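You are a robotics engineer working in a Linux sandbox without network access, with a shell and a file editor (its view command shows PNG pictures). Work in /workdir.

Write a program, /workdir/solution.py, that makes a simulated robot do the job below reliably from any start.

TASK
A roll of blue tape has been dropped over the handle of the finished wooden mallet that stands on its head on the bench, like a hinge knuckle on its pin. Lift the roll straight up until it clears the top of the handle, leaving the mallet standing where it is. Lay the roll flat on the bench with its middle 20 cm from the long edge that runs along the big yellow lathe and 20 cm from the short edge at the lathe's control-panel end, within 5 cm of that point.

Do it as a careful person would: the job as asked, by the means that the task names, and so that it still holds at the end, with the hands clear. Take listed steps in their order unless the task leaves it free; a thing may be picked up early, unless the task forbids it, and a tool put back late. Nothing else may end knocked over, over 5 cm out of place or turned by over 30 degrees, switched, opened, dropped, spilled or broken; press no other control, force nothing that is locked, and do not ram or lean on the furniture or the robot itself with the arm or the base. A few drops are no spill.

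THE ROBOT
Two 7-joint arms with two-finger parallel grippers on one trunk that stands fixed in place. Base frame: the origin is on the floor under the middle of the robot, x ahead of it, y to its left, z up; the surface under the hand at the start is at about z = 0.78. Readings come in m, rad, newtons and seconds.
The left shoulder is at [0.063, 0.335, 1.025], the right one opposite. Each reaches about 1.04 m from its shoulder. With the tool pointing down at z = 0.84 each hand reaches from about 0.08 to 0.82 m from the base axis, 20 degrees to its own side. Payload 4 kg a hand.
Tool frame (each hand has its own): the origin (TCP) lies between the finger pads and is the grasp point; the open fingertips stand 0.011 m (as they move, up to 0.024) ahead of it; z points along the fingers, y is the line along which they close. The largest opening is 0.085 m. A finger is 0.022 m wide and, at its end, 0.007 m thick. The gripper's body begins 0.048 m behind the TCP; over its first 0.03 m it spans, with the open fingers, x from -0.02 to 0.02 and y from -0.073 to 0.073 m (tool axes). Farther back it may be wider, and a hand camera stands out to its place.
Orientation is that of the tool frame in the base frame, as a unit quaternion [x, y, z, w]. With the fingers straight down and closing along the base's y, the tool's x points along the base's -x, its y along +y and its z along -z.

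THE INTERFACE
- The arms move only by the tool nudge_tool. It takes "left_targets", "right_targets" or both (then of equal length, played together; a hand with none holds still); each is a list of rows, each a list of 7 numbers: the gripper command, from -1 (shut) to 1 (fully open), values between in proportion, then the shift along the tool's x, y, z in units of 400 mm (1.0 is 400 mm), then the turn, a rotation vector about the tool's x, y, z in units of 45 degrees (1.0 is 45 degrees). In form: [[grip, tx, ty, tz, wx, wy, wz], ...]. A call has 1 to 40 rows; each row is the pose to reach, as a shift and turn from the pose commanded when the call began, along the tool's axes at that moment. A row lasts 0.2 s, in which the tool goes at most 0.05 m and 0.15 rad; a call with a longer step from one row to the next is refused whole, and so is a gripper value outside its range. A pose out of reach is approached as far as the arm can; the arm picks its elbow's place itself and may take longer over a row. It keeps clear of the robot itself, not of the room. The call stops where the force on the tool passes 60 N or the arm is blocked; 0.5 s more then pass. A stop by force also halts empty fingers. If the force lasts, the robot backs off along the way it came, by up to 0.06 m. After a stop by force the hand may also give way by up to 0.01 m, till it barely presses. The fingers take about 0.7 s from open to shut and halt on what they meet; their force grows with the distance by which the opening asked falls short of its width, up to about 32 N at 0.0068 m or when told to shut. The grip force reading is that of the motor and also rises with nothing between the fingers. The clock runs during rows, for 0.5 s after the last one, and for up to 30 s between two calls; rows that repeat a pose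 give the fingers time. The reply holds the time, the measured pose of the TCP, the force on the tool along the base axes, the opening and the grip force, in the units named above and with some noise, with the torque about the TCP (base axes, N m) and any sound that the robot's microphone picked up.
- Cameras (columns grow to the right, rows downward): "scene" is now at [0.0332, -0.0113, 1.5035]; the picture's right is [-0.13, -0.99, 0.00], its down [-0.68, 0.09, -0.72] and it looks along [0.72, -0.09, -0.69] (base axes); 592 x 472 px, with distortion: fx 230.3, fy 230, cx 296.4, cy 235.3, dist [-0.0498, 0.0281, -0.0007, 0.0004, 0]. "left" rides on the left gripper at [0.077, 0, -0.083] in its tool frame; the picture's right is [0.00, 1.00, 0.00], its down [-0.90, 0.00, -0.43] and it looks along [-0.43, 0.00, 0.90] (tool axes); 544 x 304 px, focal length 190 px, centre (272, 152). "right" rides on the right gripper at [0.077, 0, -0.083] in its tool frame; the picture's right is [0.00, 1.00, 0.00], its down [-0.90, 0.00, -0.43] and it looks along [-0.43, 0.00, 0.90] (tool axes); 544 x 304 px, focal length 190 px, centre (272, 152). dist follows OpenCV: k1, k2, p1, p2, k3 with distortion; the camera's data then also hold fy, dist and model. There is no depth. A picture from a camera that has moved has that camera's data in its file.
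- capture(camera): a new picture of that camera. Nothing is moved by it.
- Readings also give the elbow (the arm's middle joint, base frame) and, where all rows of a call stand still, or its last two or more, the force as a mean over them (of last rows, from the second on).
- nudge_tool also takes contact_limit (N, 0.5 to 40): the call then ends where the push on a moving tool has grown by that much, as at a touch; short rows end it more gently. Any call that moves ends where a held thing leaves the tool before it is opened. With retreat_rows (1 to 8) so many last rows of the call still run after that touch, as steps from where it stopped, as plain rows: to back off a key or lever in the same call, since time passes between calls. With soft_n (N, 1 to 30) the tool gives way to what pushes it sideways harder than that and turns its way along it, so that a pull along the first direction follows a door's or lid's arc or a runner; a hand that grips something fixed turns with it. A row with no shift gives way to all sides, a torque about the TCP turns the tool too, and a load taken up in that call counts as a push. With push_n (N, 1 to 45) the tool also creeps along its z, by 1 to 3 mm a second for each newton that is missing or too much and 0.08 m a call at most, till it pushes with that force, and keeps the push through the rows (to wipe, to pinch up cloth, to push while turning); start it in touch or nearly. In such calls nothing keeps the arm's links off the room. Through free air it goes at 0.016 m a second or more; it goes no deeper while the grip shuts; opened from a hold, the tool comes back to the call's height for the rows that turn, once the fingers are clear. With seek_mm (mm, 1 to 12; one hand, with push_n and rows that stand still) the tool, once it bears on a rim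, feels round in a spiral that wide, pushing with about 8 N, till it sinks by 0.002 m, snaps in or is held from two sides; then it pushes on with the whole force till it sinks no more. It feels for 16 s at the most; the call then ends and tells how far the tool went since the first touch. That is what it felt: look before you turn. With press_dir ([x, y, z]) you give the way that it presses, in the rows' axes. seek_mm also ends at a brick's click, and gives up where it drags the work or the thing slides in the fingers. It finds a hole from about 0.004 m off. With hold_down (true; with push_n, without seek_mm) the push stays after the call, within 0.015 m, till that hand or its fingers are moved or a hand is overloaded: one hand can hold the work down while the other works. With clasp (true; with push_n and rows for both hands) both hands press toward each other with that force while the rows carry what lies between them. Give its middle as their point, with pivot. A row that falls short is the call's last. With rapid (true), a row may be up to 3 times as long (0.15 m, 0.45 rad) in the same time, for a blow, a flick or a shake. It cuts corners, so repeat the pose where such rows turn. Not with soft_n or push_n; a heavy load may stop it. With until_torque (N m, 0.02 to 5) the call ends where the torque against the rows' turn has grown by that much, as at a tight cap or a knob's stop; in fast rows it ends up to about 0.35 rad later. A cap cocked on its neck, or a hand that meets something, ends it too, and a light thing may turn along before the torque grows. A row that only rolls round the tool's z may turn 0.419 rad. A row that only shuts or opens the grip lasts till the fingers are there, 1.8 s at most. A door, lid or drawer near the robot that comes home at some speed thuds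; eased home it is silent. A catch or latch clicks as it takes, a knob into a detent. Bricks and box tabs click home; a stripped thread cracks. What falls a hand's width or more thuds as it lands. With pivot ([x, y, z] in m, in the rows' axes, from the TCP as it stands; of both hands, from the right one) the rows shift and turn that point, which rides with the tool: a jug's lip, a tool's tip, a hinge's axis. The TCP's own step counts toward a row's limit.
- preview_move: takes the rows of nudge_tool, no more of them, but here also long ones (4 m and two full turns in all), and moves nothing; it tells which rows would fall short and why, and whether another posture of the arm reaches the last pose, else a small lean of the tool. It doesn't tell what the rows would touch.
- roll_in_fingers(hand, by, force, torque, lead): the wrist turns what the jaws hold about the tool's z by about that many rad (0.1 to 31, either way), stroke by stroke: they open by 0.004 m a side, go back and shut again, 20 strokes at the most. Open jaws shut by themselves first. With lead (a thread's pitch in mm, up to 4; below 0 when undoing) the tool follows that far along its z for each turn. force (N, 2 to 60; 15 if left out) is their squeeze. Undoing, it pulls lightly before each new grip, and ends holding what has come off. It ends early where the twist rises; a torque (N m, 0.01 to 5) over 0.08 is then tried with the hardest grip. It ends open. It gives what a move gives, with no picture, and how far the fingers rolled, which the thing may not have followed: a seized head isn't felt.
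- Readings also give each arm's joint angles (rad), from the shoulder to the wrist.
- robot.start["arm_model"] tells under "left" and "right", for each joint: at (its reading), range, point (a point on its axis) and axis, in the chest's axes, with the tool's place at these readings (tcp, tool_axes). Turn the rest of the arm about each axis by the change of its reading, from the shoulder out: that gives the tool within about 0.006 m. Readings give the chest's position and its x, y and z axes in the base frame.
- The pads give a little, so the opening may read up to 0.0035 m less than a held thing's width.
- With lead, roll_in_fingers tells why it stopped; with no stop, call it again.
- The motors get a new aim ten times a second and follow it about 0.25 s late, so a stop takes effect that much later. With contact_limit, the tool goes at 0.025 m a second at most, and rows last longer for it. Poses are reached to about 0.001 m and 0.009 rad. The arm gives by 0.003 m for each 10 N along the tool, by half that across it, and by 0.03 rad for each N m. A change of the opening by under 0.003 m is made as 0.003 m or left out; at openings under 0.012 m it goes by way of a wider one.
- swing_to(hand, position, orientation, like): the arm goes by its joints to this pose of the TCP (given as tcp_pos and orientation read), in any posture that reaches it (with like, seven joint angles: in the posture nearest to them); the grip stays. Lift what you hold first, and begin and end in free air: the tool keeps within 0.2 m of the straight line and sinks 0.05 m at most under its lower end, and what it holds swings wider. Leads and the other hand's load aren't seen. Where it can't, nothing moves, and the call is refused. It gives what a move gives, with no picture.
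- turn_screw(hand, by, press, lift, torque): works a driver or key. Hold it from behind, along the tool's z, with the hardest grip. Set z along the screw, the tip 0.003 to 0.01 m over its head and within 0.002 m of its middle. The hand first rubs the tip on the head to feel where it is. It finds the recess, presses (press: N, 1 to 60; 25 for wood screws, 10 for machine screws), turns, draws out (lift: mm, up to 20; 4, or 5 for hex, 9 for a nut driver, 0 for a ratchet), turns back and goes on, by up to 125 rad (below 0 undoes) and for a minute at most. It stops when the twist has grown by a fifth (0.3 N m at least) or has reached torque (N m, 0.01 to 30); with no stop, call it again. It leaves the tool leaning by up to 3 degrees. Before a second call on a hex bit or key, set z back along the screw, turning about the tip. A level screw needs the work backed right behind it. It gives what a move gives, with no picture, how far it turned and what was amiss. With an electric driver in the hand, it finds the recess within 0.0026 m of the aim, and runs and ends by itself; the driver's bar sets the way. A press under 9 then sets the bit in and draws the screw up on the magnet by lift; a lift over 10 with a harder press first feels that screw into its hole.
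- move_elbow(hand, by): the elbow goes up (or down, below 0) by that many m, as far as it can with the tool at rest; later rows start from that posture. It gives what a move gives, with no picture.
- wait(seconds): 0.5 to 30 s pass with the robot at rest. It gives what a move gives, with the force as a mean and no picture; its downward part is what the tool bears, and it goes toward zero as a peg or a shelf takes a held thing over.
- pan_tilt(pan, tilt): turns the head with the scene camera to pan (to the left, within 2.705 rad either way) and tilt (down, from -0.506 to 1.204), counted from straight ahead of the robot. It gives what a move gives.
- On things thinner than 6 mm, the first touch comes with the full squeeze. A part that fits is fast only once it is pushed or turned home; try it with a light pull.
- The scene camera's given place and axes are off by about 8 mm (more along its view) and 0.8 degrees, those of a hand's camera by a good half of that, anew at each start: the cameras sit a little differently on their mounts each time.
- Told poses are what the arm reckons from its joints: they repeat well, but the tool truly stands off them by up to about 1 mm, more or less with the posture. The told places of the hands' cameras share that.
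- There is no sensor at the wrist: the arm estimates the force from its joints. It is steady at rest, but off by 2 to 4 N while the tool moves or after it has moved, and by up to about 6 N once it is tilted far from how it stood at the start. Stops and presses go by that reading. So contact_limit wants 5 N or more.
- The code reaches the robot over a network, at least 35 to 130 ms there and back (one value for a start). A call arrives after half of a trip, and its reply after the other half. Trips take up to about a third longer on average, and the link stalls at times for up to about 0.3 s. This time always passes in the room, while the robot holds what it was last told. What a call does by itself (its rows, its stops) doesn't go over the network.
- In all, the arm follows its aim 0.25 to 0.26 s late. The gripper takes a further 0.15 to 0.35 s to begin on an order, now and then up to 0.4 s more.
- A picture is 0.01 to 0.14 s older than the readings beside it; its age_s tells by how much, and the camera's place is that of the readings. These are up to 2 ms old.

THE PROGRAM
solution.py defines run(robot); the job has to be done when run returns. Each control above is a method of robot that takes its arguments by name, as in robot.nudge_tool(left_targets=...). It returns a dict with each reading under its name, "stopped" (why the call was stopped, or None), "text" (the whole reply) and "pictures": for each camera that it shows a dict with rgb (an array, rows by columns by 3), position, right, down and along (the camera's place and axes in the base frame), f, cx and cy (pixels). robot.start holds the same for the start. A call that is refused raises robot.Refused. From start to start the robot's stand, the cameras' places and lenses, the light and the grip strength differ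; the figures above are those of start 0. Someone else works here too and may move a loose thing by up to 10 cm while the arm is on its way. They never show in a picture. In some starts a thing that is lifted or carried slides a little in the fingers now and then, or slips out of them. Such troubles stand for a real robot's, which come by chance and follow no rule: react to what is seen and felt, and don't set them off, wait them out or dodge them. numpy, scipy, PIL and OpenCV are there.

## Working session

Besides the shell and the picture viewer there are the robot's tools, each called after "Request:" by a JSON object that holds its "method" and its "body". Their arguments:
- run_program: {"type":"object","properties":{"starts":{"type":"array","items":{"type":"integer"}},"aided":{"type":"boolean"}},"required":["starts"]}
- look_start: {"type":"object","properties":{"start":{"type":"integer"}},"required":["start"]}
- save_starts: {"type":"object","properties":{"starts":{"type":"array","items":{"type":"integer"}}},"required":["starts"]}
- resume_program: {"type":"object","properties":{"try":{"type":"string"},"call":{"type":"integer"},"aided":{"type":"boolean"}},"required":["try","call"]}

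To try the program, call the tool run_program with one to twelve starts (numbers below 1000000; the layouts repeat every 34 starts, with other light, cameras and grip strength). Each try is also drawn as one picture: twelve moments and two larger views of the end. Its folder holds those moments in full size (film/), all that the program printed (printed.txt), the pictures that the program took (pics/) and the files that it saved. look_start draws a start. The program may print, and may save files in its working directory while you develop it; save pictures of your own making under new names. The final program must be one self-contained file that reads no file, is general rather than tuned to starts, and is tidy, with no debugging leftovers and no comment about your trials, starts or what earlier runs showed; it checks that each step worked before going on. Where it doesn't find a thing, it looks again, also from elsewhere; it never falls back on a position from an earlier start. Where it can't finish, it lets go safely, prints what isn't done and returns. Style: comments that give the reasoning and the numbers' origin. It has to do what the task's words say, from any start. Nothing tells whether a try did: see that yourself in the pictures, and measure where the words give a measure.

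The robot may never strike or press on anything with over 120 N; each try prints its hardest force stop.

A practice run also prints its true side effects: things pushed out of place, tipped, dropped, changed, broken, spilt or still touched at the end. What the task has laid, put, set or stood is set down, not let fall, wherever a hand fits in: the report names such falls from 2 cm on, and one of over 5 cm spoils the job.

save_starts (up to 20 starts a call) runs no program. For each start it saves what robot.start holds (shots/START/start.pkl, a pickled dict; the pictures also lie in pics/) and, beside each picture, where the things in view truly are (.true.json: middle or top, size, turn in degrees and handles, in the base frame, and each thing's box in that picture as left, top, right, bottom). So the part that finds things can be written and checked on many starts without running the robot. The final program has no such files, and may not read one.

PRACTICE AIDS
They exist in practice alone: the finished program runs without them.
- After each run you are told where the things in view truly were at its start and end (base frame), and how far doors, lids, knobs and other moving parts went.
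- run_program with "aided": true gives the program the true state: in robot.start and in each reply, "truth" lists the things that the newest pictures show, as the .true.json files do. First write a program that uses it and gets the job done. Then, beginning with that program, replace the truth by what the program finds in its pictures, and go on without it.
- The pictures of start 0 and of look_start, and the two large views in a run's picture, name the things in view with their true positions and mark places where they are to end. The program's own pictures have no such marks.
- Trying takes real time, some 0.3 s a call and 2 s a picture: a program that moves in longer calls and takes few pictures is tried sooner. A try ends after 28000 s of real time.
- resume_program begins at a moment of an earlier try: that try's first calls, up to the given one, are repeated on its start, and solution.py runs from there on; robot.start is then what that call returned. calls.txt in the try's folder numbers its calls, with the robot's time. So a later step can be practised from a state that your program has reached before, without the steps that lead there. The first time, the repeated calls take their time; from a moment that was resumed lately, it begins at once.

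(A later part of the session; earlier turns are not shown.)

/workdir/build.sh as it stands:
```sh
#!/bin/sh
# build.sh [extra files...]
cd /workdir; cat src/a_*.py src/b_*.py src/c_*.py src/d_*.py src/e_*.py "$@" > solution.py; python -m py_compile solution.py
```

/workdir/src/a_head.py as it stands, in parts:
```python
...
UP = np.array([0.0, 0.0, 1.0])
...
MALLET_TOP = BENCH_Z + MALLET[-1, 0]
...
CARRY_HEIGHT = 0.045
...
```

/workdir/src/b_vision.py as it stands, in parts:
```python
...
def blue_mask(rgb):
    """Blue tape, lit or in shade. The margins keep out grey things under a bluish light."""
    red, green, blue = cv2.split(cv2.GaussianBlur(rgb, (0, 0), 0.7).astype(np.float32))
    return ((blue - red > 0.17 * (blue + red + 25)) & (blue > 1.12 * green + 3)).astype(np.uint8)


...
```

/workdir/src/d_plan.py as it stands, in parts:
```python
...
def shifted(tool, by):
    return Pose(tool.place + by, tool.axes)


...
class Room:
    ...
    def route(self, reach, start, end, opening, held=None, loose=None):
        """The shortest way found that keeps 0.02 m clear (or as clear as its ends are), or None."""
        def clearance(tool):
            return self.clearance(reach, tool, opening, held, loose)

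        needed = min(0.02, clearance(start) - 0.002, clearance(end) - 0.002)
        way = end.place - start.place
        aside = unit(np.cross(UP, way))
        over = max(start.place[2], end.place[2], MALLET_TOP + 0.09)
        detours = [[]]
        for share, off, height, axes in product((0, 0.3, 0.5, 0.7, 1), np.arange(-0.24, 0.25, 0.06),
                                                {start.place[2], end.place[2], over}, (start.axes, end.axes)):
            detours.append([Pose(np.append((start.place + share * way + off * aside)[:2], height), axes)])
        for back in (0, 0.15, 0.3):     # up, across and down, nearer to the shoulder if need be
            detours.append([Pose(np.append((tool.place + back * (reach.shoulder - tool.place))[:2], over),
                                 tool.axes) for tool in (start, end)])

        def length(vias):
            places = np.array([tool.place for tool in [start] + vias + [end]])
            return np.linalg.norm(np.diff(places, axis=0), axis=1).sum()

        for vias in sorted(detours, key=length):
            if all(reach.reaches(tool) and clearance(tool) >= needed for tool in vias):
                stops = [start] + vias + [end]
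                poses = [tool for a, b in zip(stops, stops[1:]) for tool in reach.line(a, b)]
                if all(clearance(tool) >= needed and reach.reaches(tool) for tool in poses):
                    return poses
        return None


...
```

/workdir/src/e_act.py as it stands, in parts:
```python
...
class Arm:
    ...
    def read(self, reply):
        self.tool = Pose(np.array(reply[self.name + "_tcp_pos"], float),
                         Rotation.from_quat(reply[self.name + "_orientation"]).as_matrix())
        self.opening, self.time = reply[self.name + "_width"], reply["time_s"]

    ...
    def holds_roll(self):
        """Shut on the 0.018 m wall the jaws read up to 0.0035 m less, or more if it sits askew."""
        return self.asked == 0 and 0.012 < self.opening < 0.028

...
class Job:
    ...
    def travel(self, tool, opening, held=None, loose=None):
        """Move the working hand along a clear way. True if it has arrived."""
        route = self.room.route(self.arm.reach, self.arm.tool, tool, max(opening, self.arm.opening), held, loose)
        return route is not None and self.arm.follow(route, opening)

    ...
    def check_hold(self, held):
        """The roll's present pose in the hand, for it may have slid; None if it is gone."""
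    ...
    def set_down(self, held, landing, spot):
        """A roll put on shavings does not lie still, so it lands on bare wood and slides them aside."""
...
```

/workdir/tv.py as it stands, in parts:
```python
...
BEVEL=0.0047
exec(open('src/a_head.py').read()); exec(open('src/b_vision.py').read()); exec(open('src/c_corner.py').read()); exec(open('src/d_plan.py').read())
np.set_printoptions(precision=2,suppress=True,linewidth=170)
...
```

```bash
cd /workdir && cat src/e_act.py
```

```text
# ---------------------------------------------------------------------------------------- acting

class Arm:
    """One arm with its hand and camera."""

    def __init__(self, robot, name):
        self.robot, self.name = robot, name
        self.reach = Reach(SHOULDERS[name])
        self.camera_place = None        # until it has been measured
        self.read(robot.start)
        self.asked = self.opening
        self.first_view = View(robot.start["pictures"][name]).mount(self.tool, CAMERA_PLACE, self.opening)

    def read(self, reply):
        self.tool = Pose(np.array(reply[self.name + "_tcp_pos"], float),
                         Rotation.from_quat(reply[self.name + "_orientation"]).as_matrix())
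        self.opening, self.time = reply[self.name + "_width"], reply["time_s"]

    def follow(self, poses, opening=None, **options):
        """Go through the poses, a row each. True if nothing stopped the hand and it has arrived."""
        if opening is not None:
            self.asked = opening
        grip = float(np.clip(2 * self.asked / FULL_OPENING - 1, -1, 1))
        # With 24 rows a call, no row is turned by half a circle from the call's start.
        for first in range(0, len(poses), 24):
            here = self.tool
            rows = [[grip] + ((pose.place - here.place) @ here.axes / 0.4).tolist()
                    + (Rotation.from_matrix(here.axes.T @ pose.axes).as_rotvec() / (np.pi / 4)).tolist()
                    for pose in poses[first:first + 24]]
            try:
                reply = self.robot.nudge_tool(**{self.name + "_targets": rows}, **options)
            except self.robot.Refused:
                return False
            self.read(reply)
            if reply["stopped"]:
                return False
        # A pose out of reach is missed without a stop.
        return (np.linalg.norm(self.tool.place - poses[-1].place) < 0.008
                and Rotation.from_matrix(self.tool.axes.T @ poses[-1].axes).magnitude() < 0.06)

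    def move(self, tool, step=0.04, opening=None, **options):
        return self.follow(self.reach.line(self.tool, tool, step), opening, **options)

    def set_opening(self, opening):
        self.follow([self.tool], opening)

    def holds_roll(self):
        """Shut on the 0.018 m wall the jaws read up to 0.0035 m less, or more if it sits askew."""
        return self.asked == 0 and 0.012 < self.opening < 0.028

    def wait(self, seconds):
        self.read(self.robot.wait(seconds=seconds))

    def look(self):
        view = View(self.robot.capture(camera=self.name)["pictures"][self.name])
        return view.mount(self.tool, CAMERA_PLACE if self.camera_place is None else self.camera_place, self.opening)

    def parked(self):
        """A pose beside the trunk, hand down, out of the other arm's way and the head's sight."""
        ahead = unit([1, np.sign(self.reach.shoulder[1]) * 0.4, 0])
        return Pose(self.reach.shoulder + 0.3 * ahead + 0.15 * UP, np.column_stack([ahead, np.cross(-UP, ahead), -UP]))


class Job:
    def __init__(self, robot):
        self.robot = robot
        self.left, self.right = Arm(robot, "left"), Arm(robot, "right")
        self.arm = self.right           # the arm that is not parked
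        self.room = None
        self.goal = None
        self.landings = []              # bare spots near the goal

    # -- getting about

    def travel(self, tool, opening, held=None, loose=None):
        """Move the working hand along a clear way. True if it has arrived."""
        route = self.room.route(self.arm.reach, self.arm.tool, tool, max(opening, self.arm.opening), held, loose)
        return route is not None and self.arm.follow(route, opening)

    def use(self, arm):
        if arm is not self.arm:
            if not self.travel(self.arm.parked(), self.arm.asked):
                raise NotDone(f"the {self.arm.name} arm could not be moved out of the way")
            self.arm = arm

    def watch(self, target):
        """A view of the target from the working hand, with its fingers wide open; or None."""
        for tool in islice(vantages(self.arm.reach, target), 4):
            if self.travel(tool, FULL_OPENING):
                return self.arm.look()
        return None

    def head_views(self):
        for pan in (0.0, -0.6, 0.5):
            self.robot.pan_tilt(pan=pan, tilt=0.8)
            yield View(self.robot.capture(camera="scene")["pictures"]["scene"])

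    # -- looking

    def first_views(self):
        yield self.left.first_view
        yield self.right.first_view
        yield View(self.robot.start["pictures"]["scene"])
        yield from self.head_views()
        # The hands start high and near the trunk, where they can be drawn aside without a plan.
        for arm in (self.left, self.right):
            arm.move(arm.parked())
        yield from self.head_views()

    def calibrate(self, targets):
        """Look at the targets in turn until the working hand's camera has been measured."""
        views = [self.arm.first_view]
        for target in targets:
            views += filter(None, [self.watch(target)])
            if len(views) >= 3:
                place, contrast = find_camera_place(views)
                # Pads before the bench give about 0.4; an outline that fits nothing, under 0.15.
                if contrast > 0.22:
                    self.arm.camera_place = place
                    return
        raise NotDone(f"the {self.arm.name} hand's camera does not show its fingers well enough to guide them")

    def set_corner(self, corner):
        self.room.corner = corner
        self.goal = corner.point - FROM_EDGES * (corner.across + corner.along)

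    def survey(self):
        """Find the mallet and the place for the roll: roughly at first, then from nearby."""
        roll = corner = None
        views = []
        for view in self.first_views():
            views.append(view)
            roll = roll or find_roll(view)
            if roll:
                corner = next(filter(None, (find_corner(seen, roll.middle) for seen in views)), None)
            if corner:
                break
        else:
            raise NotDone("the bench's corner was not found" if roll else "the roll was not found")
        self.room = Room(corner, seat(roll))
        self.set_corner(corner)
        # The place is at the bench's left end, so the left arm works and the right one makes room.
        self.use(self.left)
        around = list(circle(self.goal, UP, 0.12, 4))
        self.calibrate([roll.middle, self.goal] + around)
        for target in [None] + around:
            view = self.arm.look() if target is None else self.watch(target)
            near = view and find_corner(view, self.goal)
            # From afar the corner is good to about 0.05 m; the near look has to agree with that.
            if near and np.linalg.norm(near.point - corner.point) < 0.08:
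                self.set_corner(near)
                self.landings = find_bare_spots(view, self.goal)
                return
        raise NotDone("the bench's corner was not seen again from nearby")

    def search_views(self, last_place):
        yield self.arm.look()
        yield self.watch(last_place)
        corner = self.room.corner
        for arm, from_end in ((self.left, 0.2), (self.left, 0.45), (self.right, 0.7), (self.right, 1.0)):
            self.use(arm)
            for from_lathe in (0.2, 0.5):
                yield self.watch(corner.point - from_end * corner.along - from_lathe * corner.across)
            yield from self.head_views()

    def locate(self, last_place):
        """Where the roll is now, seen from nearby if the working hand can get there."""
        for view in filter(None, self.search_views(last_place)):
            roll = find_roll(view)
            if roll and np.linalg.norm(roll.middle - view.eye) > 0.5:
                nearer = self.watch(roll.middle)
                again = nearer and find_roll(nearer)
                roll, view = (again, nearer) if again else (roll, view)
            if roll:
                # From afar, a roll seen nearly end on may seem to lean the mirrored way.
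                return levelled(roll, 3 if np.linalg.norm(roll.middle - view.eye) < 0.24 else 24)
        raise NotDone("the roll is nowhere to be seen on the bench")

    # -- handling

    def approach(self, roll):
        """Bring a hand to where it looks at the roll before the best grip that it can get to."""
        if is_on_mallet(roll):
            self.room.mallet = seat(roll)
        choices = [(arm, grip) for arm in (self.left, self.right)
                   for grip in islice(wall_grips(self.room, arm.reach, roll, self.goal), 5)]
        # The left arm is the nearer one to the goal, so the right one needs a clearly better grip.
        for arm, grip in sorted(choices, key=lambda choice: 0.0045 * (choice[0] is self.right) - choice[1].worth):
            self.use(arm)
            if arm.camera_place is None:
                self.calibrate([roll.middle] + list(circle(roll.middle, UP, 0.15, 4)))
            if self.travel(grip.before(LOOK_BACK), grip.opening, loose=roll):
                return grip
        return None

    def close_in(self, roll, grip):
        """Steer the fingers to 0.01 m before the roll by eye. Gives the roll and the grip as last seen.

        The roll may have been moved meanwhile, or creep on shavings that it has trapped. So the hand
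        looks after each step and aims ahead by the roll's speed, until it is within its play.
        """
        arm, seen_at = self.arm, None
        for _ in range(6):
            seen = find_roll(arm.look(), roll)
            if (not seen or is_on_mallet(seen) != is_on_mallet(roll)
                    or np.linalg.norm(seen.middle - roll.middle) > (0.02 if is_on_mallet(roll) else 0.08)
                    or abs(seen.axis @ roll.axis) < np.cos(np.radians(6 if is_on_mallet(roll) else 12))):
                break
            speed = (seen.middle - roll.middle) * (1, 1, 0) / (arm.time - seen_at) if seen_at else np.zeros(3)
            creeping = not is_on_mallet(seen) and np.linalg.norm(speed) > 0.003
            roll = levelled(Roll(seen.middle, seen.axis * np.sign(seen.axis @ roll.axis)), 3)
            if is_on_mallet(roll):
                self.room.mallet = seat(roll)
            # The fingers get into the hole about 1 s after a picture, and a further step takes as long.
            grip, later = (WallGrip(Roll(roll.middle + creeping * seconds * speed, roll.axis), *grip.choice, creeping)
                           for seconds in (1, 2))
            if not later.is_feasible(self.room, arm.reach):
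                break
            if seen_at and np.linalg.norm(grip.before(0.01).place - arm.tool.place) < grip.play:
                return roll, grip
            seen_at = arm.time
            arm.move(later.before(0.01), 0.02, later.opening)
        return None, None

    def take(self, roll):
        """Grip the roll's wall. Gives the roll's pose in the hand, or None if it has to be tried anew."""
        grip = self.approach(roll)
        if grip is None:
            self.arm.wait(3)        # it may still be rolling
            return None
        arm = self.arm
        roll, grip = self.close_in(roll, grip)
        if grip is None:
            return None
        # 8 N is well over the force reading's error and tells of a finger that has met the roll's face.
        arm.follow([grip.before(0.01)] + arm.reach.line(grip.before(0.01), grip.tool, 0.005), grip.opening,
                   contact_limit=8)
        if np.linalg.norm(arm.tool.place - grip.tool.place) < 0.005:
            self.shut(grip)
            if arm.holds_roll():
                return grip.held
            arm.set_opening(grip.opening)
        arm.move(grip.before(LOOK_BACK), 0.01)
        return None

    def shut(self, grip):
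        arm = self.arm
        if grip.give.any():
            arm.set_opening(grip.snug)
        arm.follow([shifted(arm.tool, grip.give)] * 3, 0)

    def check_hold(self, held):
        """The roll's present pose in the hand, for it may have slid; None if it is gone."""
        arm = self.arm
        if not arm.holds_roll():
            return None
        seen = find_roll(arm.look(), in_base_frame(held, arm.tool))
        if seen and np.linalg.norm(seen.middle - arm.tool.place) < ROLL_R + 0.02:
            return in_tool_frame(seen, arm.tool)
        return held

    def lift_off(self, held):
        """Lift the roll straight up until it is seen to clear the handle."""
        arm = self.arm
        low, high = lifting_line(self.room, arm.tool, held)
        arm.follow(arm.reach.line(arm.tool, low, 0.01) + arm.reach.line(low, high, 0.03))
        for _ in range(3):
            held = self.check_hold(held)
            if held is None:
                return None
            over = roll_points(in_base_frame(held, arm.tool))[:, 2].min() - MALLET_TOP
            if over > 0.018:
                return held
            arm.move(shifted(arm.tool, (0.03 - over) * UP), 0.03)
        raise NotDone("the roll could not be lifted clear of the handle")

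    def lift_from_bench(self, held):
        self.arm.move(shifted(self.arm.tool, CARRY_HEIGHT * UP), 0.015)
        return self.check_hold(held)

    def lay(self, held):
        """Carry the roll to its place and set it down. False if it has slipped out on the way."""
        arm, corner = self.arm, self.room.corner
        # An arm that cannot get to the goal leaves the roll for the other, in front of the mallet.
        handover = self.room.mallet - 0.14 * corner.across + 0.05 * corner.along
        for landing, spot in [(bare, self.goal) for bare in self.landings + [self.goal]] + [(handover, handover)]:
            for pose in islice(layings(self.room, arm.reach, arm.tool, held, landing), 2):
                arrived = self.travel(shifted(pose, CARRY_HEIGHT * UP), 0, held)
                held = self.check_hold(held)
                if held is None:
                    return False
                if arrived:
                    return self.set_down(held, landing, spot)
        raise NotDone("there is no clear way to carry the roll to its place")

    def touch_down(self, held, spot):
        """Lower the roll until the bench is felt and seen to bear it. Gives its pose in the hand, or None."""
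        arm = self.arm
        for _ in range(3):
            height = in_base_frame(held, arm.tool).middle[2] - BENCH_Z - ROLL_H / 2
            pose = next(layings(self.room, arm.reach, arm.tool, held, spot), shifted(arm.tool, -height * UP))
            if arm.tool.place[2] > pose.place[2] + 0.02:
                arm.move(shifted(pose, 0.015 * UP), 0.015)
            if arm.holds_roll():
                # The aim lies 0.004 m too low, for the errors of sight; 6 N is the touch.
                arm.move(shifted(pose, -0.004 * UP), 0.004, contact_limit=6)
            held = self.check_hold(held)
            if held is None or roll_points(in_base_frame(held, arm.tool))[:, 2].min() < BENCH_Z + 0.002:
                break
        return held

    def set_down(self, held, landing, spot):
        """A roll put on shavings does not lie still, so it lands on bare wood and slides them aside."""
        arm = self.arm
        held = self.touch_down(held, landing)
        if held is None:
            return False
        way = (spot - in_base_frame(held, arm.tool).middle) * (1, 1, 0)
        if np.linalg.norm(way) > 0.01:
            arm.move(shifted(arm.tool, way), 0.006)
            held = self.check_hold(held)
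            if held is not None:
                self.touch_down(held, spot)
        self.release()
        return True

    def release(self):
        """Open only a little, to keep off what lies nearby, and draw the finger out of the hole."""
        self.arm.set_opening(0.034)
        self.arm.move(shifted(self.arm.tool, (ROLL_H + LOOK_BACK) * UP), 0.015)

    def bring(self, roll):
        """One go at taking the roll to its place. True if the hand has set it down."""
        held = self.take(roll)
        if held is None:
            return False
        held = self.lift_off(held) if is_on_mallet(roll) else self.lift_from_bench(held)
        if held is not None and self.lay(held):
            return True
        print("The roll has slipped from the fingers; looking for it.")
        self.arm.set_opening(0.034)
        return False

    def lies_in_place(self, roll):
        """Flat on the bench and within the tolerance, less 0.02 m for the errors of sight."""
        return (np.linalg.norm((roll.middle - self.goal)[:2]) < TOLERANCE - 0.02
                and angle_between(roll.axis, UP) < np.radians(8)
                and roll.middle[2] < BENCH_Z + ROLL_H / 2 + 0.01)

    def stays_in_place(self):
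        """Watch the laid roll until it has not stirred for 4 s: on shavings it may creep away."""
        places = []
        for _ in range(12):
            roll = self.locate(self.goal)
            if not self.lies_in_place(roll):
                return False
            places.append(roll.middle[:2])
            if len(places) >= 3 and np.linalg.norm(np.ptp(places[-3:], axis=0)) < 0.0015:
                return True
            self.arm.wait(2)
        return False

    def work(self):
        self.survey()
        place = self.room.mallet
        for _ in range(ROUNDS):
            # A roll that has merely fallen to its place is picked up and laid down all the same.
            if self.bring(self.locate(place)) and self.stays_in_place():
                self.watch(self.goal)
                return
            place = self.arm.tool.place * (1, 1, 0) + BENCH_Z * UP
        raise NotDone("the roll did not come to lie at its place")

    def let_go(self):
        """Lower a roll that is still held straight down until something bears it, and open."""
        arm = self.arm
        if arm.holds_roll():
            arm.move(shifted(arm.tool, (BENCH_Z - arm.tool.place[2]) * UP), 0.005, contact_limit=6)
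            self.release()


def run(robot):
    job = Job(robot)
    try:
        job.work()
        print("The roll lies flat at its place.")
    except NotDone as reason:
        job.let_go()
        print(f"Not done: {reason}.")
```

```bash
cd /workdir && python - <<'E'
import re
def rep(path, old, new):
    s=open(path).read()
    assert s.count(old)==1, (path, old, s.count(old))
    open(path,'w').write(s.replace(old,new))
rep('src/b_vision.py','''    """Blue tape, lit or in shade. The margins keep out grey things under a bluish light."""''',
'''    """Blue tape, whose saturation is 0.1 or more even in shade or sheen; grey things have under 0.03."""''')
rep('src/b_vision.py','0.17 * (blue + red + 25)) & (blue > 1.12 * green + 3)','0.09 * (blue + red + 25)) & (blue > 1.08 * green + 3)')
rep('src/d_plan.py','''        over = max(start.place[2], end.place[2], MALLET_TOP + 0.09)
        detours = [[]]
        for share, off, height, axes in product((0, 0.3, 0.5, 0.7, 1), np.arange(-0.24, 0.25, 0.06),
                                                {start.place[2], end.place[2], over}, (start.axes, end.axes)):
''','''        higher = max(start.place[2], end.place[2])
        over = max(higher, MALLET_TOP + 0.09)
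        heights = sorted({start.place[2], end.place[2], higher + 0.07, over})
        detours = [[]]
        for share, off, height, axes in product((0, 0.3, 0.5, 0.7, 1), np.arange(-0.24, 0.25, 0.06),
                                                heights, (start.axes, end.axes)):
''')
rep('src/e_act.py','''                arrived = self.travel(shifted(pose, CARRY_HEIGHT * UP), 0, held)
                held = self.check_hold(held)
                if held is None:
                    return False
                if arrived:
                    return self.set_down(held, landing, spot)
''','''                if self.travel(shifted(pose, CARRY_HEIGHT * UP), 0, held):
                    held = self.check_hold(held)
                    return held is not None and self.set_down(held, landing, spot)
                if not arm.holds_roll():
                    return False
''')
rep('src/e_act.py','''    except NotDone as reason:''','''    except (NotDone, robot.Refused) as reason:''')
E
cat debug.py hook2.py summ.py; awk 'length>120' src/*.py
```

```text
# ======== debug wrapper (not part of the final program)
import pickle, builtins, time as _time
_LOG=open('log.txt','w')
def log(*a): builtins.print(*a,file=_LOG,flush=True)
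np.set_printoptions(precision=4,suppress=True,linewidth=200)
_S={'t':0,'n':0,'truth':{}}
def _short(v):
    if isinstance(v,Roll): return 'Roll(%s tilt %.1f)'%(v.middle,np.degrees(angle_between(v.axis,UP)))
    if isinstance(v,Pose): return 'Pose(%s z%s)'%(v.place,v.axes[:,2].round(2))
    if isinstance(v,WallGrip): return 'Grip(side %.0f tip %.0f lean %.0f d %.3f flip %d)'%(np.degrees(np.arctan2(v.choice[0][1],v.choice[0][0])),*np.degrees(v.choice[1:3]),*v.choice[3:])
    if isinstance(v,View): return 'View'
    if isinstance(v,Corner): return 'Corner(%s %.1f)'%(v.point,np.degrees(v.across[1]))
    return str(v)
def _wrap(cls,name):
    f=getattr(cls,name)
    def g(self,*a,**k):
        r=f(self,*a,**k); extra=''
        if name=='check_hold' and r is not None:
            n=r.axis*np.sign(-r.axis[2]); tipc=np.array([0,0,fingertip(self.arm.opening)])
            extra='low %.1f '%(1e3*(roll_points(in_base_frame(r,self.arm.tool))[:,2].min()-BENCH_Z))+'depth(mid tip) %.1f mm, misalign %.1f deg, w %.4f'%(1e3*(ROLL_H/2-(tipc-r.middle)@n),np.degrees(np.arcsin(n[1])),self.arm.opening)
        log('%6.1f'%_S['t'],name,'->',_short(r) if name not in('check_hold','take','lift_off','lift_from_bench') else r is not None,extra); return r
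    setattr(cls,name,g)
for _n in('locate','approach','take','lift_off','lift_from_bench','lay','check_hold','lies_in_place','survey','stays_in_place'): _wrap(Job,_n)
def _wrapf(name):
    f=globals()[name]
    def g(*a,**k):
        t0=_time.time(); r=f(*a,**k); extra=''
        if name=='find_roll':
            T=_S['truth'].get('mask')
            if T and r: extra='err %s true tilt %s'%(((r.middle-T['centre'])*1e3).round(1),T['tilt'])
            if _S['truth'].get('fini'): extra+=' mallet %s'%_S['truth']['fini']['centre']
        log('%6.1f'%_S['t'],'   ',name,'#%d'%_S['n'],_short(r),extra,'%.2fs'%(_time.time()-t0)); return r
    g.__dict__.update(f.__dict__); globals()[name]=g
for _n in('find_roll','find_corner','find_camera_place'): _wrapf(_n)
_look=Arm.look
def _look2(self):
    v=_look(self); pickle.dump(dict(v=v.__dict__,tool=tuple(self.tool),opening=self.opening,truth=_S['truth']),open('v%02d.pkl'%_S['n'],'wb')); return v
Arm.look=_look2
class _Robot:
    def __init__(s,r): s.r=r; s.start=r.start; s.Refused=r.Refused
    def __getattr__(s,n):
        f=getattr(s.r,n)
        def g(**k):
            try: r=f(**k)
            except s.r.Refused as e: log('REFUSED',n,e); raise
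            _S['t']=r.get('time_s',_S['t'])
            if n=='capture': _S['n']+=1; _S['truth']={x['name'][:4]:x for x in r.get('truth') or []}
            if n=='nudge_tool':
                h='left' if 'left_targets' in k else 'right'
                log('%6.1f'%_S['t'],'      move',h,len(k[h+'_targets']),r[h+'_tcp_pos'],'w',r[h+'_width'],'F',r[h+'_wrist_force'],'j',np.round(r[h+'_joint angles'],1),(r['stopped'] or '')[:60])
            return r
        return g
_follow=Arm.follow
def _follow2(self,poses,*a,**k):
    r=_follow(self,poses,*a,**k)
    if not r: log('          short by',self.tool.place-poses[-1].place,round(Rotation.from_matrix(self.tool.axes.T@poses[-1].axes).magnitude(),3))
    return r
Arm.follow=_follow2
_run=run
def run(robot):
    if 'hook' in globals(): hook(robot)
    _run(_Robot(robot))

_fb=find_bare_spots
def find_bare_spots(v,g):
    r=_fb(v,g); log('landings',[((x-g)[:2]*1e3).round().tolist() for x in r]); return r


import os
def hook(robot):
    s=int(os.getcwd().split('start')[-1])
    # (dx, dy from mallet, height of ring above bench, extra tilt deg) or 'handle'
    T={24:'handle',25:'handle',26:'top',27:(0.17,0.05,0.2,0),28:(0.33,-0.10,0.06,0),29:(0.15,-0.22,0.05,0),
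       30:(-0.14,0.03,0.05,0),31:(0.02,0.125,0.05,0),32:(0.11,0.03,0.3,0),33:(0.05,-0.14,0.15,0),
       34:'handle',35:'handle',36:'top',37:(0.12,0.03,0.3,0),38:(0.2,0.06,0.13,0),39:(0.12,-0.32,0.06,0),40:(0.105,0.0,0.13,0),41:(0.0,0.12,0.12,0)}
    what=T[s]; done=[]
    lay,lift=Job.lay,Job.lift_off
    def lift2(self,held):
        if what=='handle' and not done:
            done.append(1); arm=self.arm; low,high=lifting_line(self.room,arm.tool,held)
            arm.follow(arm.reach.line(arm.tool,low,0.01)+arm.reach.line(low,shifted(low,(0.04+0.04*(s%3))*UP),0.03)); arm.set_opening(0.03); arm.wait(1); log('HOOK drop'); return None
        return lift(self,held)
    def lay2(self,held):
        if what!='handle' and not done:
            done.append(1); arm=self.arm
            if what!='top':
                for p in islice(layings(self.room,arm.reach,arm.tool,held,self.room.mallet+(what[0],what[1],0)),6):
                    if self.travel(shifted(p,what[2]*UP),0,held): break
                else: log('HOOK unreachable')
            arm.set_opening(0.035); arm.wait(0.5); log('HOOK drop'); return False
        return lay(self,held)
    Job.lift_off,Job.lay=lift2,lay2
import sys,glob,re
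for d in sorted(glob.glob('runs/%s_start*'%sys.argv[1]),key=lambda s:int(s.split('start')[1])):
    L=open(d+'/log.txt').read().split('\n'); out=[]
    for l in L:
        t=l[:6].strip()
        if ' approach ->' in l: out.append('A[%s]'%(re.sub(r'Grip\(|\)|side |tip |lean |d 0\.0|flip ','',l.split('-> ')[1]).strip()))
        elif ' take ->' in l: out.append('T+' if 'True' in l else 'T-')
        elif 'check_hold -> True' in l: out.append('h'+l.split('tip) ')[1].split(' ')[0])
        elif 'held thing left' in l: out.append('LOST@%s z%s'%(t,l.split('] w')[0].split(', ')[-1]))
        elif 'lies_in_place' in l: out.append('in' if 'True' in l else 'OUT')
        elif ' lay ->' in l: out.append('L+' if 'True' in l else 'L-')
        elif 'HOOK' in l: out.append(l)
        elif ' locate ->' in l and out and out[-1].startswith(('HOOK','L-','LOST')): out.append(l.split('-> ')[1])
        elif 'REFUSED' in l: out.append(l[:80])
        elif 'stopped' in l and 'force on the tool' not in l: out.append('STOP@'+t)
    print(d[5:],' '.join(out))
```

```bash
cd /workdir && ./build.sh debug.py hook2.py && echo ok
```

```text
ok
```

Request:
{"method": "run_program", "body": {"starts": [34,35,36,37,38,39,40,41], "aided": true}}

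```text
start 34: the program ran to its end; ended at 83 s after 48 calls; force stops 0; side effects: none; picture: runs/016_start34/film.png
truly, at the start (base frame, m): masking tape middle [0.53, -0.07, 0.91], turned -90.0 degrees; turning bench top [0.71, -0.445, 0.78], turned -90.0 degrees; finished carving mallet middle [0.53, -0.07, 0.92], turned -90.0 degrees
truly, at the end (base frame, m): masking tape middle [0.748, -0.019, 0.792], turned -44.0 degrees; turning bench top [0.71, -0.445, 0.78], turned -90.0 degrees; finished carving mallet middle [0.532, -0.075, 0.92], turned -86.0 degrees; tool rest lock lever middle [0.984, -0.1, 0.981], turned to 0.0 degrees (shut 0.0, open 90.0); tool rest middle [1.056, -0.097, 1.098], turned to 0.0 degrees (shut -25.0, open 25.0); tool rest post middle [1.043, -0.1, 0.993], slid to -0.0 (shut -0.024, open 0.025); direction knob middle [1.018, 0.242, 1.187], turned to -30.0 degrees (shut -30.0, open 30.0); stop button middle [1.034, 0.232, 1.085], slid to -0.0 (shut 0.0, open 0.004); banjo lock lever middle [0.973, -0.19, 0.895], turned to -0.0 degrees (shut 0.0, open 50.0); coarse sanding block middle [0.53, -0.54, 0.795], turned -94.0 degrees; centre punch middle [0.517, -0.328, 0.786], turned -86.0 degrees; start button middle [1.034, 0.285, 1.085], slid to -0.0 (shut 0.0, open 0.004)
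truly, parts that move: tool rest lock lever turns from 0 (shut) to 90 (open) degrees: 0 at the start, 0 to 0 on the way, 0 at the end; tool rest turns from -25 (shut) to 25 (open) degrees: 0 at the start, 0 to 0 on the way, 0 at the end; tool rest post slides from -24 (shut) to 25 (open) mm: -0 at the start, -0 to -0 on the way, -0 at the end; direction knob turns from -30 (shut) to 30 (open) degrees: -30 at the start, -30 to -30 on the way, -30 at the end; stop button slides from 0 (shut) to 4 (open) mm: -0 at the start, -0 to -0 on the way, -0 at the end; banjo lock lever turns from 0 (shut) to 50 (open) degrees: -0 at the start, -0 to -0 on the way, -0 at the end; start button slides from 0 (shut) to 4 (open) mm: -0 at the start, -0 to -0 on the way, -0 at the end; caliper leg turns from 0 (shut) to 45 (open) degrees: 0 at the start, 0 to 0 on the way, 0 at the end
The roll has slipped from the fingers; looking for it.
The roll lies flat at its place.

start 35: the program ran to its end; ended at 84 s after 49 calls; force stops 0; side effects: none; picture: runs/016_start35/film.png
truly, at the start (base frame, m): masking tape middle [0.58, -0.07, 0.91], turned -90.0 degrees; turning bench top [0.76, -0.445, 0.78], turned -90.0 degrees; finished carving mallet middle [0.58, -0.07, 0.92], turned -90.0 degrees
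truly, at the end (base frame, m): masking tape middle [0.794, -0.026, 0.792], turned -39.0 degrees; turning bench top [0.76, -0.445, 0.78], turned -90.0 degrees; finished carving mallet middle [0.585, -0.075, 0.92], turned -84.0 degrees; tool rest lock lever middle [1.034, -0.1, 0.981], turned to 0.0 degrees (shut 0.0, open 90.0); tool rest middle [1.106, -0.097, 1.098], turned to 0.0 degrees (shut -25.0, open 25.0); tool rest post middle [1.093, -0.1, 0.993], slid to -0.0 (shut -0.024, open 0.025); stop button middle [1.084, 0.232, 1.085], slid to -0.0 (shut 0.0, open 0.004); banjo lock lever middle [1.023, -0.19, 0.895], turned to -0.0 degrees (shut 0.0, open 50.0)
truly, parts that move: tool rest lock lever turns from 0 (shut) to 90 (open) degrees: 0 at the start, 0 to 0 on the way, 0 at the end; tool rest turns from -25 (shut) to 25 (open) degrees: 0 at the start, 0 to 0 on the way, 0 at the end; tool rest post slides from -24 (shut) to 25 (open) mm: -0 at the start, -0 to -0 on the way, -0 at the end; direction knob turns from -30 (shut) to 30 (open) degrees: -30 at the start, -30 to -30 on the way, -30 at the end; stop button slides from 0 (shut) to 4 (open) mm: -0 at the start, -0 to -0 on the way, -0 at the end; banjo lock lever turns from 0 (shut) to 50 (open) degrees: -0 at the start, -0 to -0 on the way, -0 at the end; caliper leg turns from 0 (shut) to 45 (open) degrees: 0 at the start, 0 to 0 on the way, 0 at the end; left bench drawer slides from 0 (shut) to 340 (open) mm: 0 at the start, 0 to 0 on the way, 0 at the end
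The roll has slipped from the fingers; looking for it.
The roll lies flat at its place.

start 36: the program ran to its end; ended at 83 s after 52 calls; force stops 0; side effects: none; picture: runs/016_start36/film.png
truly, at the start (base frame, m): masking tape middle [0.53, -0.02, 0.91], turned -90.0 degrees; turning bench top [0.71, -0.395, 0.78], turned -90.0 degrees; finished carving mallet middle [0.53, -0.02, 0.92], turned -90.0 degrees
truly, at the end (base frame, m): masking tape middle [0.749, 0.039, 0.793], turned -50.0 degrees; turning bench top [0.71, -0.395, 0.78], turned -90.0 degrees; finished carving mallet middle [0.532, -0.024, 0.92], turned -88.0 degrees; tool rest lock lever middle [0.984, -0.05, 0.981], turned to 0.0 degrees (shut 0.0, open 90.0); tool rest middle [1.056, -0.047, 1.098], turned to 0.0 degrees (shut -25.0, open 25.0); tool rest post middle [1.043, -0.05, 0.993], slid to -0.0 (shut -0.024, open 0.025); stop button middle [1.034, 0.282, 1.085], slid to -0.0 (shut 0.0, open 0.004); banjo lock lever middle [0.973, -0.14, 0.895], turned to -0.0 degrees (shut 0.0, open 50.0); coarse sanding block middle [0.53, -0.49, 0.795], turned -94.0 degrees
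truly, parts that move: tool rest lock lever turns from 0 (shut) to 90 (open) degrees: 0 at the start, 0 to 0 on the way, 0 at the end; tool rest turns from -25 (shut) to 25 (open) degrees: 0 at the start, 0 to 0 on the way, 0 at the end; tool rest post slides from -24 (shut) to 25 (open) mm: -0 at the start, -0 to -0 on the way, -0 at the end; stop button slides from 0 (shut) to 4 (open) mm: -0 at the start, -0 to -0 on the way, -0 at the end; banjo lock lever turns from 0 (shut) to 50 (open) degrees: -0 at the start, -0 to -0 on the way, -0 at the end; caliper leg turns from 0 (shut) to 45 (open) degrees: 0 at the start, 0 to 0 on the way, 0 at the end; left bench drawer slides from 0 (shut) to 340 (open) mm: 0 at the start, 0 to 0 on the way, 0 at the end; tool rest banjo slides from -30 (shut) to 70 (open) mm: -0 at the start, -0 to -0 on the way, -0 at the end
The roll has slipped from the fingers; looking for it.
The roll lies flat at its place.

start 37: the program ran to its end; ended at 79 s after 49 calls; force stops 0; side effects: none; picture: runs/016_start37/film.png
truly, at the start (base frame, m): masking tape middle [0.58, -0.02, 0.91], turned -90.0 degrees; turning bench top [0.76, -0.395, 0.78], turned -90.0 degrees; finished carving mallet middle [0.58, -0.02, 0.92], turned -90.0 degrees
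truly, at the end (base frame, m): masking tape middle [0.8, 0.023, 0.792], turned -61.0 degrees; turning bench top [0.76, -0.395, 0.78], turned -90.0 degrees; finished carving mallet middle [0.584, -0.024, 0.92], turned -85.0 degrees; tool rest lock lever middle [1.034, -0.05, 0.981], turned to 0.0 degrees (shut 0.0, open 90.0); tool rest middle [1.106, -0.047, 1.098], turned to 0.0 degrees (shut -25.0, open 25.0); tool rest post middle [1.093, -0.05, 0.993], slid to -0.0 (shut -0.024, open 0.025); banjo lock lever middle [1.023, -0.14, 0.895], turned to -0.0 degrees (shut 0.0, open 50.0); stop button middle [1.084, 0.282, 1.085], slid to -0.0 (shut 0.0, open 0.004)
truly, parts that move: tool rest lock lever turns from 0 (shut) to 90 (open) degrees: 0 at the start, 0 to 0 on the way, 0 at the end; tool rest turns from -25 (shut) to 25 (open) degrees: 0 at the start, 0 to 0 on the way, 0 at the end; tool rest post slides from -24 (shut) to 25 (open) mm: -0 at the start, -0 to -0 on the way, -0 at the end; direction knob turns from -30 (shut) to 30 (open) degrees: -30 at the start, -30 to -30 on the way, -30 at the end; banjo lock lever turns from 0 (shut) to 50 (open) degrees: -0 at the start, -0 to -0 on the way, -0 at the end; stop button slides from 0 (shut) to 4 (open) mm: -0 at the start, -0 to -0 on the way, -0 at the end; caliper leg turns from 0 (shut) to 45 (open) degrees: 0 at the start, 0 to 0 on the way, 0 at the end; left bench drawer slides from 0 (shut) to 340 (open) mm: 0 at the start, 0 to 0 on the way, 0 at the end
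The roll has slipped from the fingers; looking for it.
The roll lies flat at its place.

start 38: the program ran to its end; ended at 71 s after 49 calls; force stops 0; side effects: masking tape was dropped, not set down; picture: runs/016_start38/film.png
truly, at the start (base frame, m): masking tape middle [0.53, -0.07, 0.91], turned -90.0 degrees; turning bench top [0.71, -0.445, 0.78], turned -90.0 degrees; finished carving mallet middle [0.53, -0.07, 0.92], turned -90.0 degrees
truly, at the end (base frame, m): masking tape middle [0.746, -0.025, 0.793], turned 168.0 degrees; turning bench top [0.71, -0.445, 0.78], turned -90.0 degrees; finished carving mallet middle [0.53, -0.07, 0.92], turned -90.0 degrees; tool rest lock lever middle [0.984, -0.1, 0.981], turned to 0.0 degrees (shut 0.0, open 90.0); tool rest middle [1.056, -0.097, 1.098], turned to -0.0 degrees (shut -25.0, open 25.0); tool rest post middle [1.043, -0.1, 0.993], slid to -0.0 (shut -0.024, open 0.025); stop button middle [1.034, 0.232, 1.085], slid to -0.0 (shut 0.0, open 0.004); banjo lock lever middle [0.973, -0.19, 0.895], turned to -0.0 degrees (shut 0.0, open 50.0); coarse sanding block middle [0.53, -0.54, 0.795], turned -94.0 degrees; centre punch middle [0.517, -0.328, 0.786], turned -86.0 degrees
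truly, parts that move: tool rest lock lever turns from 0 (shut) to 90 (open) degrees: 0 at the start, 0 to 0 on the way, 0 at the end; tool rest turns from -25 (shut) to 25 (open) degrees: 0 at the start, 0 to 0 on the way, -0 at the end; tool rest post slides from -24 (shut) to 25 (open) mm: -0 at the start, -0 to -0 on the way, -0 at the end; direction knob turns from -30 (shut) to 30 (open) degrees: -30 at the start, -30 to -30 on the way, -30 at the end; stop button slides from 0 (shut) to 4 (open) mm: -0 at the start, -0 to -0 on the way, -0 at the end; banjo lock lever turns from 0 (shut) to 50 (open) degrees: -0 at the start, -0 to -0 on the way, -0 at the end; caliper leg turns from 0 (shut) to 45 (open) degrees: 0 at the start, 0 to 0 on the way, 0 at the end; left bench drawer slides from 0 (shut) to 340 (open) mm: 0 at the start, 0 to 0 on the way, 0 at the end
The roll has slipped from the fingers; looking for it.
The roll lies flat at its place.

start 39: the program ran to its end; ended at 84 s after 49 calls; force stops 0; side effects: none; picture: runs/016_start39/film.png
truly, at the start (base frame, m): masking tape middle [0.58, -0.07, 0.91], turned -90.0 degrees; turning bench top [0.76, -0.445, 0.78], turned -90.0 degrees; finished carving mallet middle [0.58, -0.07, 0.92], turned -90.0 degrees
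truly, at the end (base frame, m): masking tape middle [0.795, -0.021, 0.792], turned -74.0 degrees; turning bench top [0.76, -0.445, 0.78], turned -90.0 degrees; finished carving mallet middle [0.584, -0.07, 0.92], turned -90.0 degrees; tool rest lock lever middle [1.034, -0.1, 0.981], turned to 0.0 degrees (shut 0.0, open 90.0); tool rest middle [1.106, -0.097, 1.098], turned to 0.0 degrees (shut -25.0, open 25.0); tool rest post middle [1.093, -0.1, 0.993], slid to -0.0 (shut -0.024, open 0.025); banjo lock lever middle [1.023, -0.19, 0.895], turned to -0.0 degrees (shut 0.0, open 50.0)
truly, parts that move: tool rest lock lever turns from 0 (shut) to 90 (open) degrees: 0 at the start, 0 to 0 on the way, 0 at the end; tool rest turns from -25 (shut) to 25 (open) degrees: 0 at the start, 0 to 0 on the way, 0 at the end; tool rest post slides from -24 (shut) to 25 (open) mm: -0 at the start, -0 to -0 on the way, -0 at the end; banjo lock lever turns from 0 (shut) to 50 (open) degrees: -0 at the start, -0 to -0 on the way, -0 at the end; caliper leg turns from 0 (shut) to 45 (open) degrees: 0 at the start, 0 to 0 on the way, 0 at the end; left bench drawer slides from 0 (shut) to 340 (open) mm: 0 at the start, 0 to 0 on the way, 0 at the end; tool rest banjo slides from -30 (shut) to 70 (open) mm: -0 at the start, -0 to -0 on the way, -0 at the end
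The roll has slipped from the fingers; looking for it.
The roll lies flat at its place.

start 40: the program ran to its end; ended at 80 s after 50 calls; force stops 0; side effects: none; picture: runs/016_start40/film.png
truly, at the start (base frame, m): masking tape middle [0.53, -0.02, 0.91], turned -90.0 degrees; turning bench top [0.71, -0.395, 0.78], turned -90.0 degrees; finished carving mallet middle [0.53, -0.02, 0.92], turned -90.0 degrees
truly, at the end (base frame, m): masking tape middle [0.746, 0.027, 0.792], turned -63.0 degrees; turning bench top [0.71, -0.395, 0.78], turned -90.0 degrees; finished carving mallet middle [0.532, -0.021, 0.92], turned -89.0 degrees; tool rest lock lever middle [0.984, -0.05, 0.981], turned to 0.0 degrees (shut 0.0, open 90.0); tool rest middle [1.056, -0.047, 1.098], turned to -0.0 degrees (shut -25.0, open 25.0); tool rest post middle [1.043, -0.05, 0.993], slid to -0.0 (shut -0.024, open 0.025); stop button middle [1.034, 0.282, 1.085], slid to -0.0 (shut 0.0, open 0.004); banjo lock lever middle [0.973, -0.14, 0.895], turned to -0.0 degrees (shut 0.0, open 50.0); coarse sanding block middle [0.53, -0.49, 0.795], turned -94.0 degrees
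truly, parts that move: tool rest lock lever turns from 0 (shut) to 90 (open) degrees: 0 at the start, 0 to 0 on the way, 0 at the end; tool rest turns from -25 (shut) to 25 (open) degrees: 0 at the start, 0 to 0 on the way, -0 at the end; tool rest post slides from -24 (shut) to 25 (open) mm: -0 at the start, -0 to -0 on the way, -0 at the end; direction knob turns from -30 (shut) to 30 (open) degrees: -30 at the start, -30 to -30 on the way, -30 at the end; stop button slides from 0 (shut) to 4 (open) mm: -0 at the start, -0 to -0 on the way, -0 at the end; banjo lock lever turns from 0 (shut) to 50 (open) degrees: -0 at the start, -0 to -0 on the way, -0 at the end; start button slides from 0 (shut) to 4 (open) mm: -0 at the start, -0 to -0 on the way, -0 at the end; caliper leg turns from 0 (shut) to 45 (open) degrees: 0 at the start, 0 to 0 on the way, 0 at the end
The roll has slipped from the fingers; looking for it.
The roll lies flat at its place.

start 41: the program ran to its end; ended at 80 s after 48 calls; force stops 0; side effects: none; picture: runs/016_start41/film.png
truly, at the start (base frame, m): masking tape middle [0.58, -0.02, 0.91], turned -90.0 degrees; turning bench top [0.76, -0.395, 0.78], turned -90.0 degrees; finished carving mallet middle [0.58, -0.02, 0.92], turned -90.0 degrees
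truly, at the end (base frame, m): masking tape middle [0.798, 0.031, 0.792], turned -13.0 degrees; turning bench top [0.76, -0.395, 0.78], turned -90.0 degrees; finished carving mallet middle [0.582, -0.02, 0.92], turned -92.0 degrees; tool rest lock lever middle [1.034, -0.05, 0.981], turned to 0.0 degrees (shut 0.0, open 90.0); tool rest middle [1.106, -0.047, 1.098], turned to 0.0 degrees (shut -25.0, open 25.0); tool rest post middle [1.093, -0.05, 0.993], slid to -0.0 (shut -0.024, open 0.025); direction knob middle [1.068, 0.292, 1.187], turned to -30.0 degrees (shut -30.0, open 30.0); stop button middle [1.084, 0.282, 1.085], slid to -0.0 (shut 0.0, open 0.004); banjo lock lever middle [1.023, -0.14, 0.895], turned to -0.0 degrees (shut 0.0, open 50.0)
truly, parts that move: tool rest lock lever turns from 0 (shut) to 90 (open) degrees: 0 at the start, 0 to 0 on the way, 0 at the end; tool rest turns from -25 (shut) to 25 (open) degrees: 0 at the start, 0 to 0 on the way, 0 at the end; tool rest post slides from -24 (shut) to 25 (open) mm: -0 at the start, -0 to -0 on the way, -0 at the end; direction knob turns from -30 (shut) to 30 (open) degrees: -30 at the start, -30 to -30 on the way, -30 at the end; stop button slides from 0 (shut) to 4 (open) mm: -0 at the start, -0 to -0 on the way, -0 at the end; banjo lock lever turns from 0 (shut) to 50 (open) degrees: -0 at the start, -0 to -0 on the way, -0 at the end; caliper leg turns from 0 (shut) to 45 (open) degrees: 0 at the start, 0 to 0 on the way, 0 at the end; left bench drawer slides from 0 (shut) to 340 (open) mm: 0 at the start, 0 to 0 on the way, 0 at the end
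The roll has slipped from the fingers; looking for it.
The roll lies flat at its place.
```

```bash
cd /workdir && python summ.py 016; sed -n '/HOOK drop/,$p' runs/016_start38/log.txt | cut -c1-200
```

```text
016_start34 A[-160 22 -20 15 0] T+ HOOK drop Roll([ 0.5401 -0.0597  0.9063] tilt 26.0)  A[140 0 -20 12 1] T+ h7.5 h7.5 h7.3 h7.5 h7.7 L+ in in in
016_start35 A[-140 22 -20 15 0] T+ HOOK drop Roll([ 0.5856 -0.0585  0.904 ] tilt 26.0)  STOP@44.7 A[159 0 -20 12 0] T+ h7.2 h7.5 h8.1 h7.9 h7.9 L+ in in in
016_start36 A[-140 22 -20 15 0] T+ h13.3 HOOK drop Roll([ 0.5402 -0.0067  0.9039] tilt 0.0)  A[-140 22 -20 15 0] T- A[159 0 -20 15 1] T+ h11.1 h11.3 h11.2 h11.0 h11.0 L+ in in in
016_start37 A[-140 22 -20 15 0] T+ h10.1 HOOK unreachable HOOK drop Roll([ 0.5856 -0.0111  0.9057] tilt 26.6)  A[160 0 -20 12 1] T+ h8.5 h7.9 h7.3 h7.3 h7.3 L+ in in in
016_start38 A[-160 22 -20 15 0] T+ h3.0 HOOK drop Roll([0.6889 0.0628 0.7891] tilt 0.0)  A[80 0 20 18 0] T+ h11.2 h11.0 h11.3 h11.1 h11.1 L+ in in in
016_start39 A[-140 22 -20 15 0] T+ h10.7 HOOK unreachable HOOK drop Roll([ 0.5801 -0.0536  0.903 ] tilt 24.6)  A[-161 0 -20 15 1] T+ h10.4 h10.4 h10.2 h10.2 h10.0 L+ in in in
016_start40 A[-140 22 -20 15 0] T+ h10.1 HOOK unreachable HOOK drop Roll([ 0.5343 -0.0078  0.9065] tilt 26.3)  A[178 8 -20 15 1] T+ h11.8 h11.8 h12.0 h11.9 h11.9 L+ in in in
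016_start41 A[-140 22 -20 15 0] T+ h11.0 HOOK unreachable HOOK drop Roll([ 0.5668 -0.012   0.9039] tilt 25.1)  A[117 0 -20 12 1] T+ h8.5 h8.3 h8.4 h8.6 h8.7 L+ in in in
HOOK drop
  40.3       move left 1 [0.6827, -0.022, 0.9549] w 0.0348 F [0.7, 0.2, 0.2] j [ 0.3  0.7 -0.1  1.2 -0.2  0.8  0.9] 
  40.3     find_roll #8 Roll([0.6889 0.0628 0.7891] tilt 1.6) err [-1.1  1.8 -3.9] true tilt 0 mallet [0.53, -0.07, 0.92] 0.07s
  40.3 locate -> Roll([0.6889 0.0628 0.7891] tilt 0.0) 
  44.5       move left 12 [0.6906, 0.1097, 0.8768] w 0.0348 F [-0.9, 1.1, 0.9] j [ 0.5  0.8  0.3  1.3 -0.2  0.7 -0. ] 
  44.5 approach -> Grip(side 80 tip 0 lean 20 d 0.018 flip 0) 
  44.5     find_roll #9 Roll([0.6889 0.0615 0.7918] tilt 0.9) err [-1.1  0.5 -1.2] true tilt 0 mallet [0.53, -0.07, 0.92] 0.06s
  45.7       move left 2 [0.6907, 0.1071, 0.8404] w 0.0348 F [-0.3, 0.6, 2.1] j [ 0.5  0.8  0.3  1.4 -0.3  0.6 -0. ] 
  45.7     find_roll #10 Roll([0.6891 0.0613 0.7922] tilt 0.6) err [-0.9  0.3 -0.8] true tilt 0 mallet [0.53, -0.07, 0.92] 0.05s
  47.9       move left 7 [0.6916, 0.1083, 0.8122] w 0.0348 F [-1.0, 2.0, 2.4] j [ 0.5  0.9  0.3  1.4 -0.3  0.6 -0. ] 
  49.5       move left 3 [0.6916, 0.1084, 0.8125] w 0.02 F [-0.8, 2.1, 2.6] j [ 0.5  0.9  0.3  1.4 -0.3  0.6 -0. ] 
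  49.5 take -> True 
  50.9       move left 4 [0.6911, 0.1085, 0.8577] w 0.0208 F [-0.8, 0.3, 0.3] j [ 0.5  0.8  0.3  1.4 -0.3  0.7  0. ] 
  50.9     find_roll #11 Roll([0.6886 0.063  0.8277] tilt 7.7) err [-1.4  0.  -1.3] true tilt 8 mallet [0.53, -0.07, 0.92] 0.06s
  50.9 check_hold -> True low 27.8 depth(mid tip) 11.2 mm, misalign 6.8 deg, w 0.0208
  50.9 lift_from_bench -> True 
  52.8       move left 3 [0.7946, 0.0243, 0.8621] w 0.0208 F [-0.7, 0.9, -0.2] j [ 0.4  1.2  0.3  0.5 -0.3  1.2 -0.1] 
  52.8     find_roll #12 Roll([ 0.7903 -0.0245  0.8379] tilt 0.6) err [-1.7  0.5 -2.1] true tilt 1 mallet [0.53, -0.07, 0.92] 0.03s
  52.8 check_hold -> True low 44.9 depth(mid tip) 11.0 mm, misalign 6.5 deg, w 0.0208
  54.0       move left 2 [0.7942, 0.024, 0.8319] w 0.0208 F [0.5, 0.8, -0.1] j [ 0.4  1.2  0.3  0.6 -0.3  1.1 -0.1] 
  55.6       move left 5 [0.7945, 0.0235, 0.8157] w 0.0208 F [-1.0, -0.1, 4.3] j [ 0.4  1.2  0.3  0.6 -0.3  1.1 -0.1] 
  55.6     find_roll #13 Roll([ 0.7902 -0.0251  0.7918] tilt 0.6) err [-0.8 -0.1 -1.2] true tilt 0 mallet [0.53, -0.07, 0.92] 0.04s
  55.6 check_hold -> True low -1.2 depth(mid tip) 11.3 mm, misalign 6.3 deg, w 0.0208
  58.2       move left 9 [0.7466, 0.0249, 0.8159] w 0.0208 F [0.9, 0.2, 3.0] j [ 0.5  1.1  0.2  0.9 -0.3  0.9 -0.1] 
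  58.2     find_roll #14 Roll([ 0.7423 -0.0237  0.7919] tilt 0.6) err [-0.7  0.3 -1.1] true tilt 0 mallet [0.53, -0.07, 0.92] 0.04s
  58.2 check_hold -> True low -1.2 depth(mid tip) 11.1 mm, misalign 6.1 deg, w 0.0208
  59.5       move left 1 [0.7458, 0.0248, 0.8159] w 0.0204 F [0.6, 0.1, 2.3] j [ 0.5  1.1  0.2  0.9 -0.3  0.9 -0.1] stopped in row 1 (left hand): the force on the tool changed 
          short by [-0.0002  0.001   0.0029] 0.009
  59.5     find_roll #15 Roll([ 0.7415 -0.0238  0.7921] tilt 0.8) err [-1.5  0.2 -0.9] true tilt 1 mallet [0.53, -0.07, 0.92] 0.04s
  59.5 check_hold -> True low -1.2 depth(mid tip) 11.1 mm, misalign 5.8 deg, w 0.0204
  60.9       move left 1 [0.7457, 0.0248, 0.8158] w 0.0336 F [0.5, 0.1, 1.6] j [ 0.5  1.1  0.2  0.9 -0.3  0.9 -0.1] 
  62.9       move left 6 [0.7461, 0.0252, 0.8905] w 0.0336 F [-0.7, 0.9, -0.1] j [ 0.5  1.   0.3  0.8 -0.3  1.  -0.1] 
  62.9 lay -> True 
  62.9     find_roll #16 Roll([ 0.7453 -0.0256  0.7917] tilt 1.0) err [-0.7 -0.6 -1.3] true tilt 0 mallet [0.53, -0.07, 0.92] 0.07s
  62.9 locate -> Roll([ 0.7453 -0.0256  0.7917] tilt 0.0) 
  62.9 lies_in_place -> True 
  65.6     find_roll #17 Roll([ 0.7453 -0.0258  0.7917] tilt 1.0) err [-0.7 -0.8 -1.3] true tilt 0 mallet [0.53, -0.07, 0.92] 0.04s
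  65.6 locate -> Roll([ 0.7453 -0.0258  0.7917] tilt 0.0) 
  65.6 lies_in_place -> True 
  68.4     find_roll #18 Roll([ 0.7453 -0.0257  0.7917] tilt 1.0) err [-0.7 -0.7 -1.3] true tilt 0 mallet [0.53, -0.07, 0.92] 0.06s
  68.4 locate -> Roll([ 0.7453 -0.0257  0.7917] tilt 0.0) 
  68.4 lies_in_place -> True 
  68.4 stays_in_place -> True 
  70.4       move left 6 [0.6776, 0.0094, 1.1281] w 0.0852 F [-1.2, 1.2, 1.1] j [ 0.6  0.5  0.2  1.  -0.2  1.1  0.1] 
```

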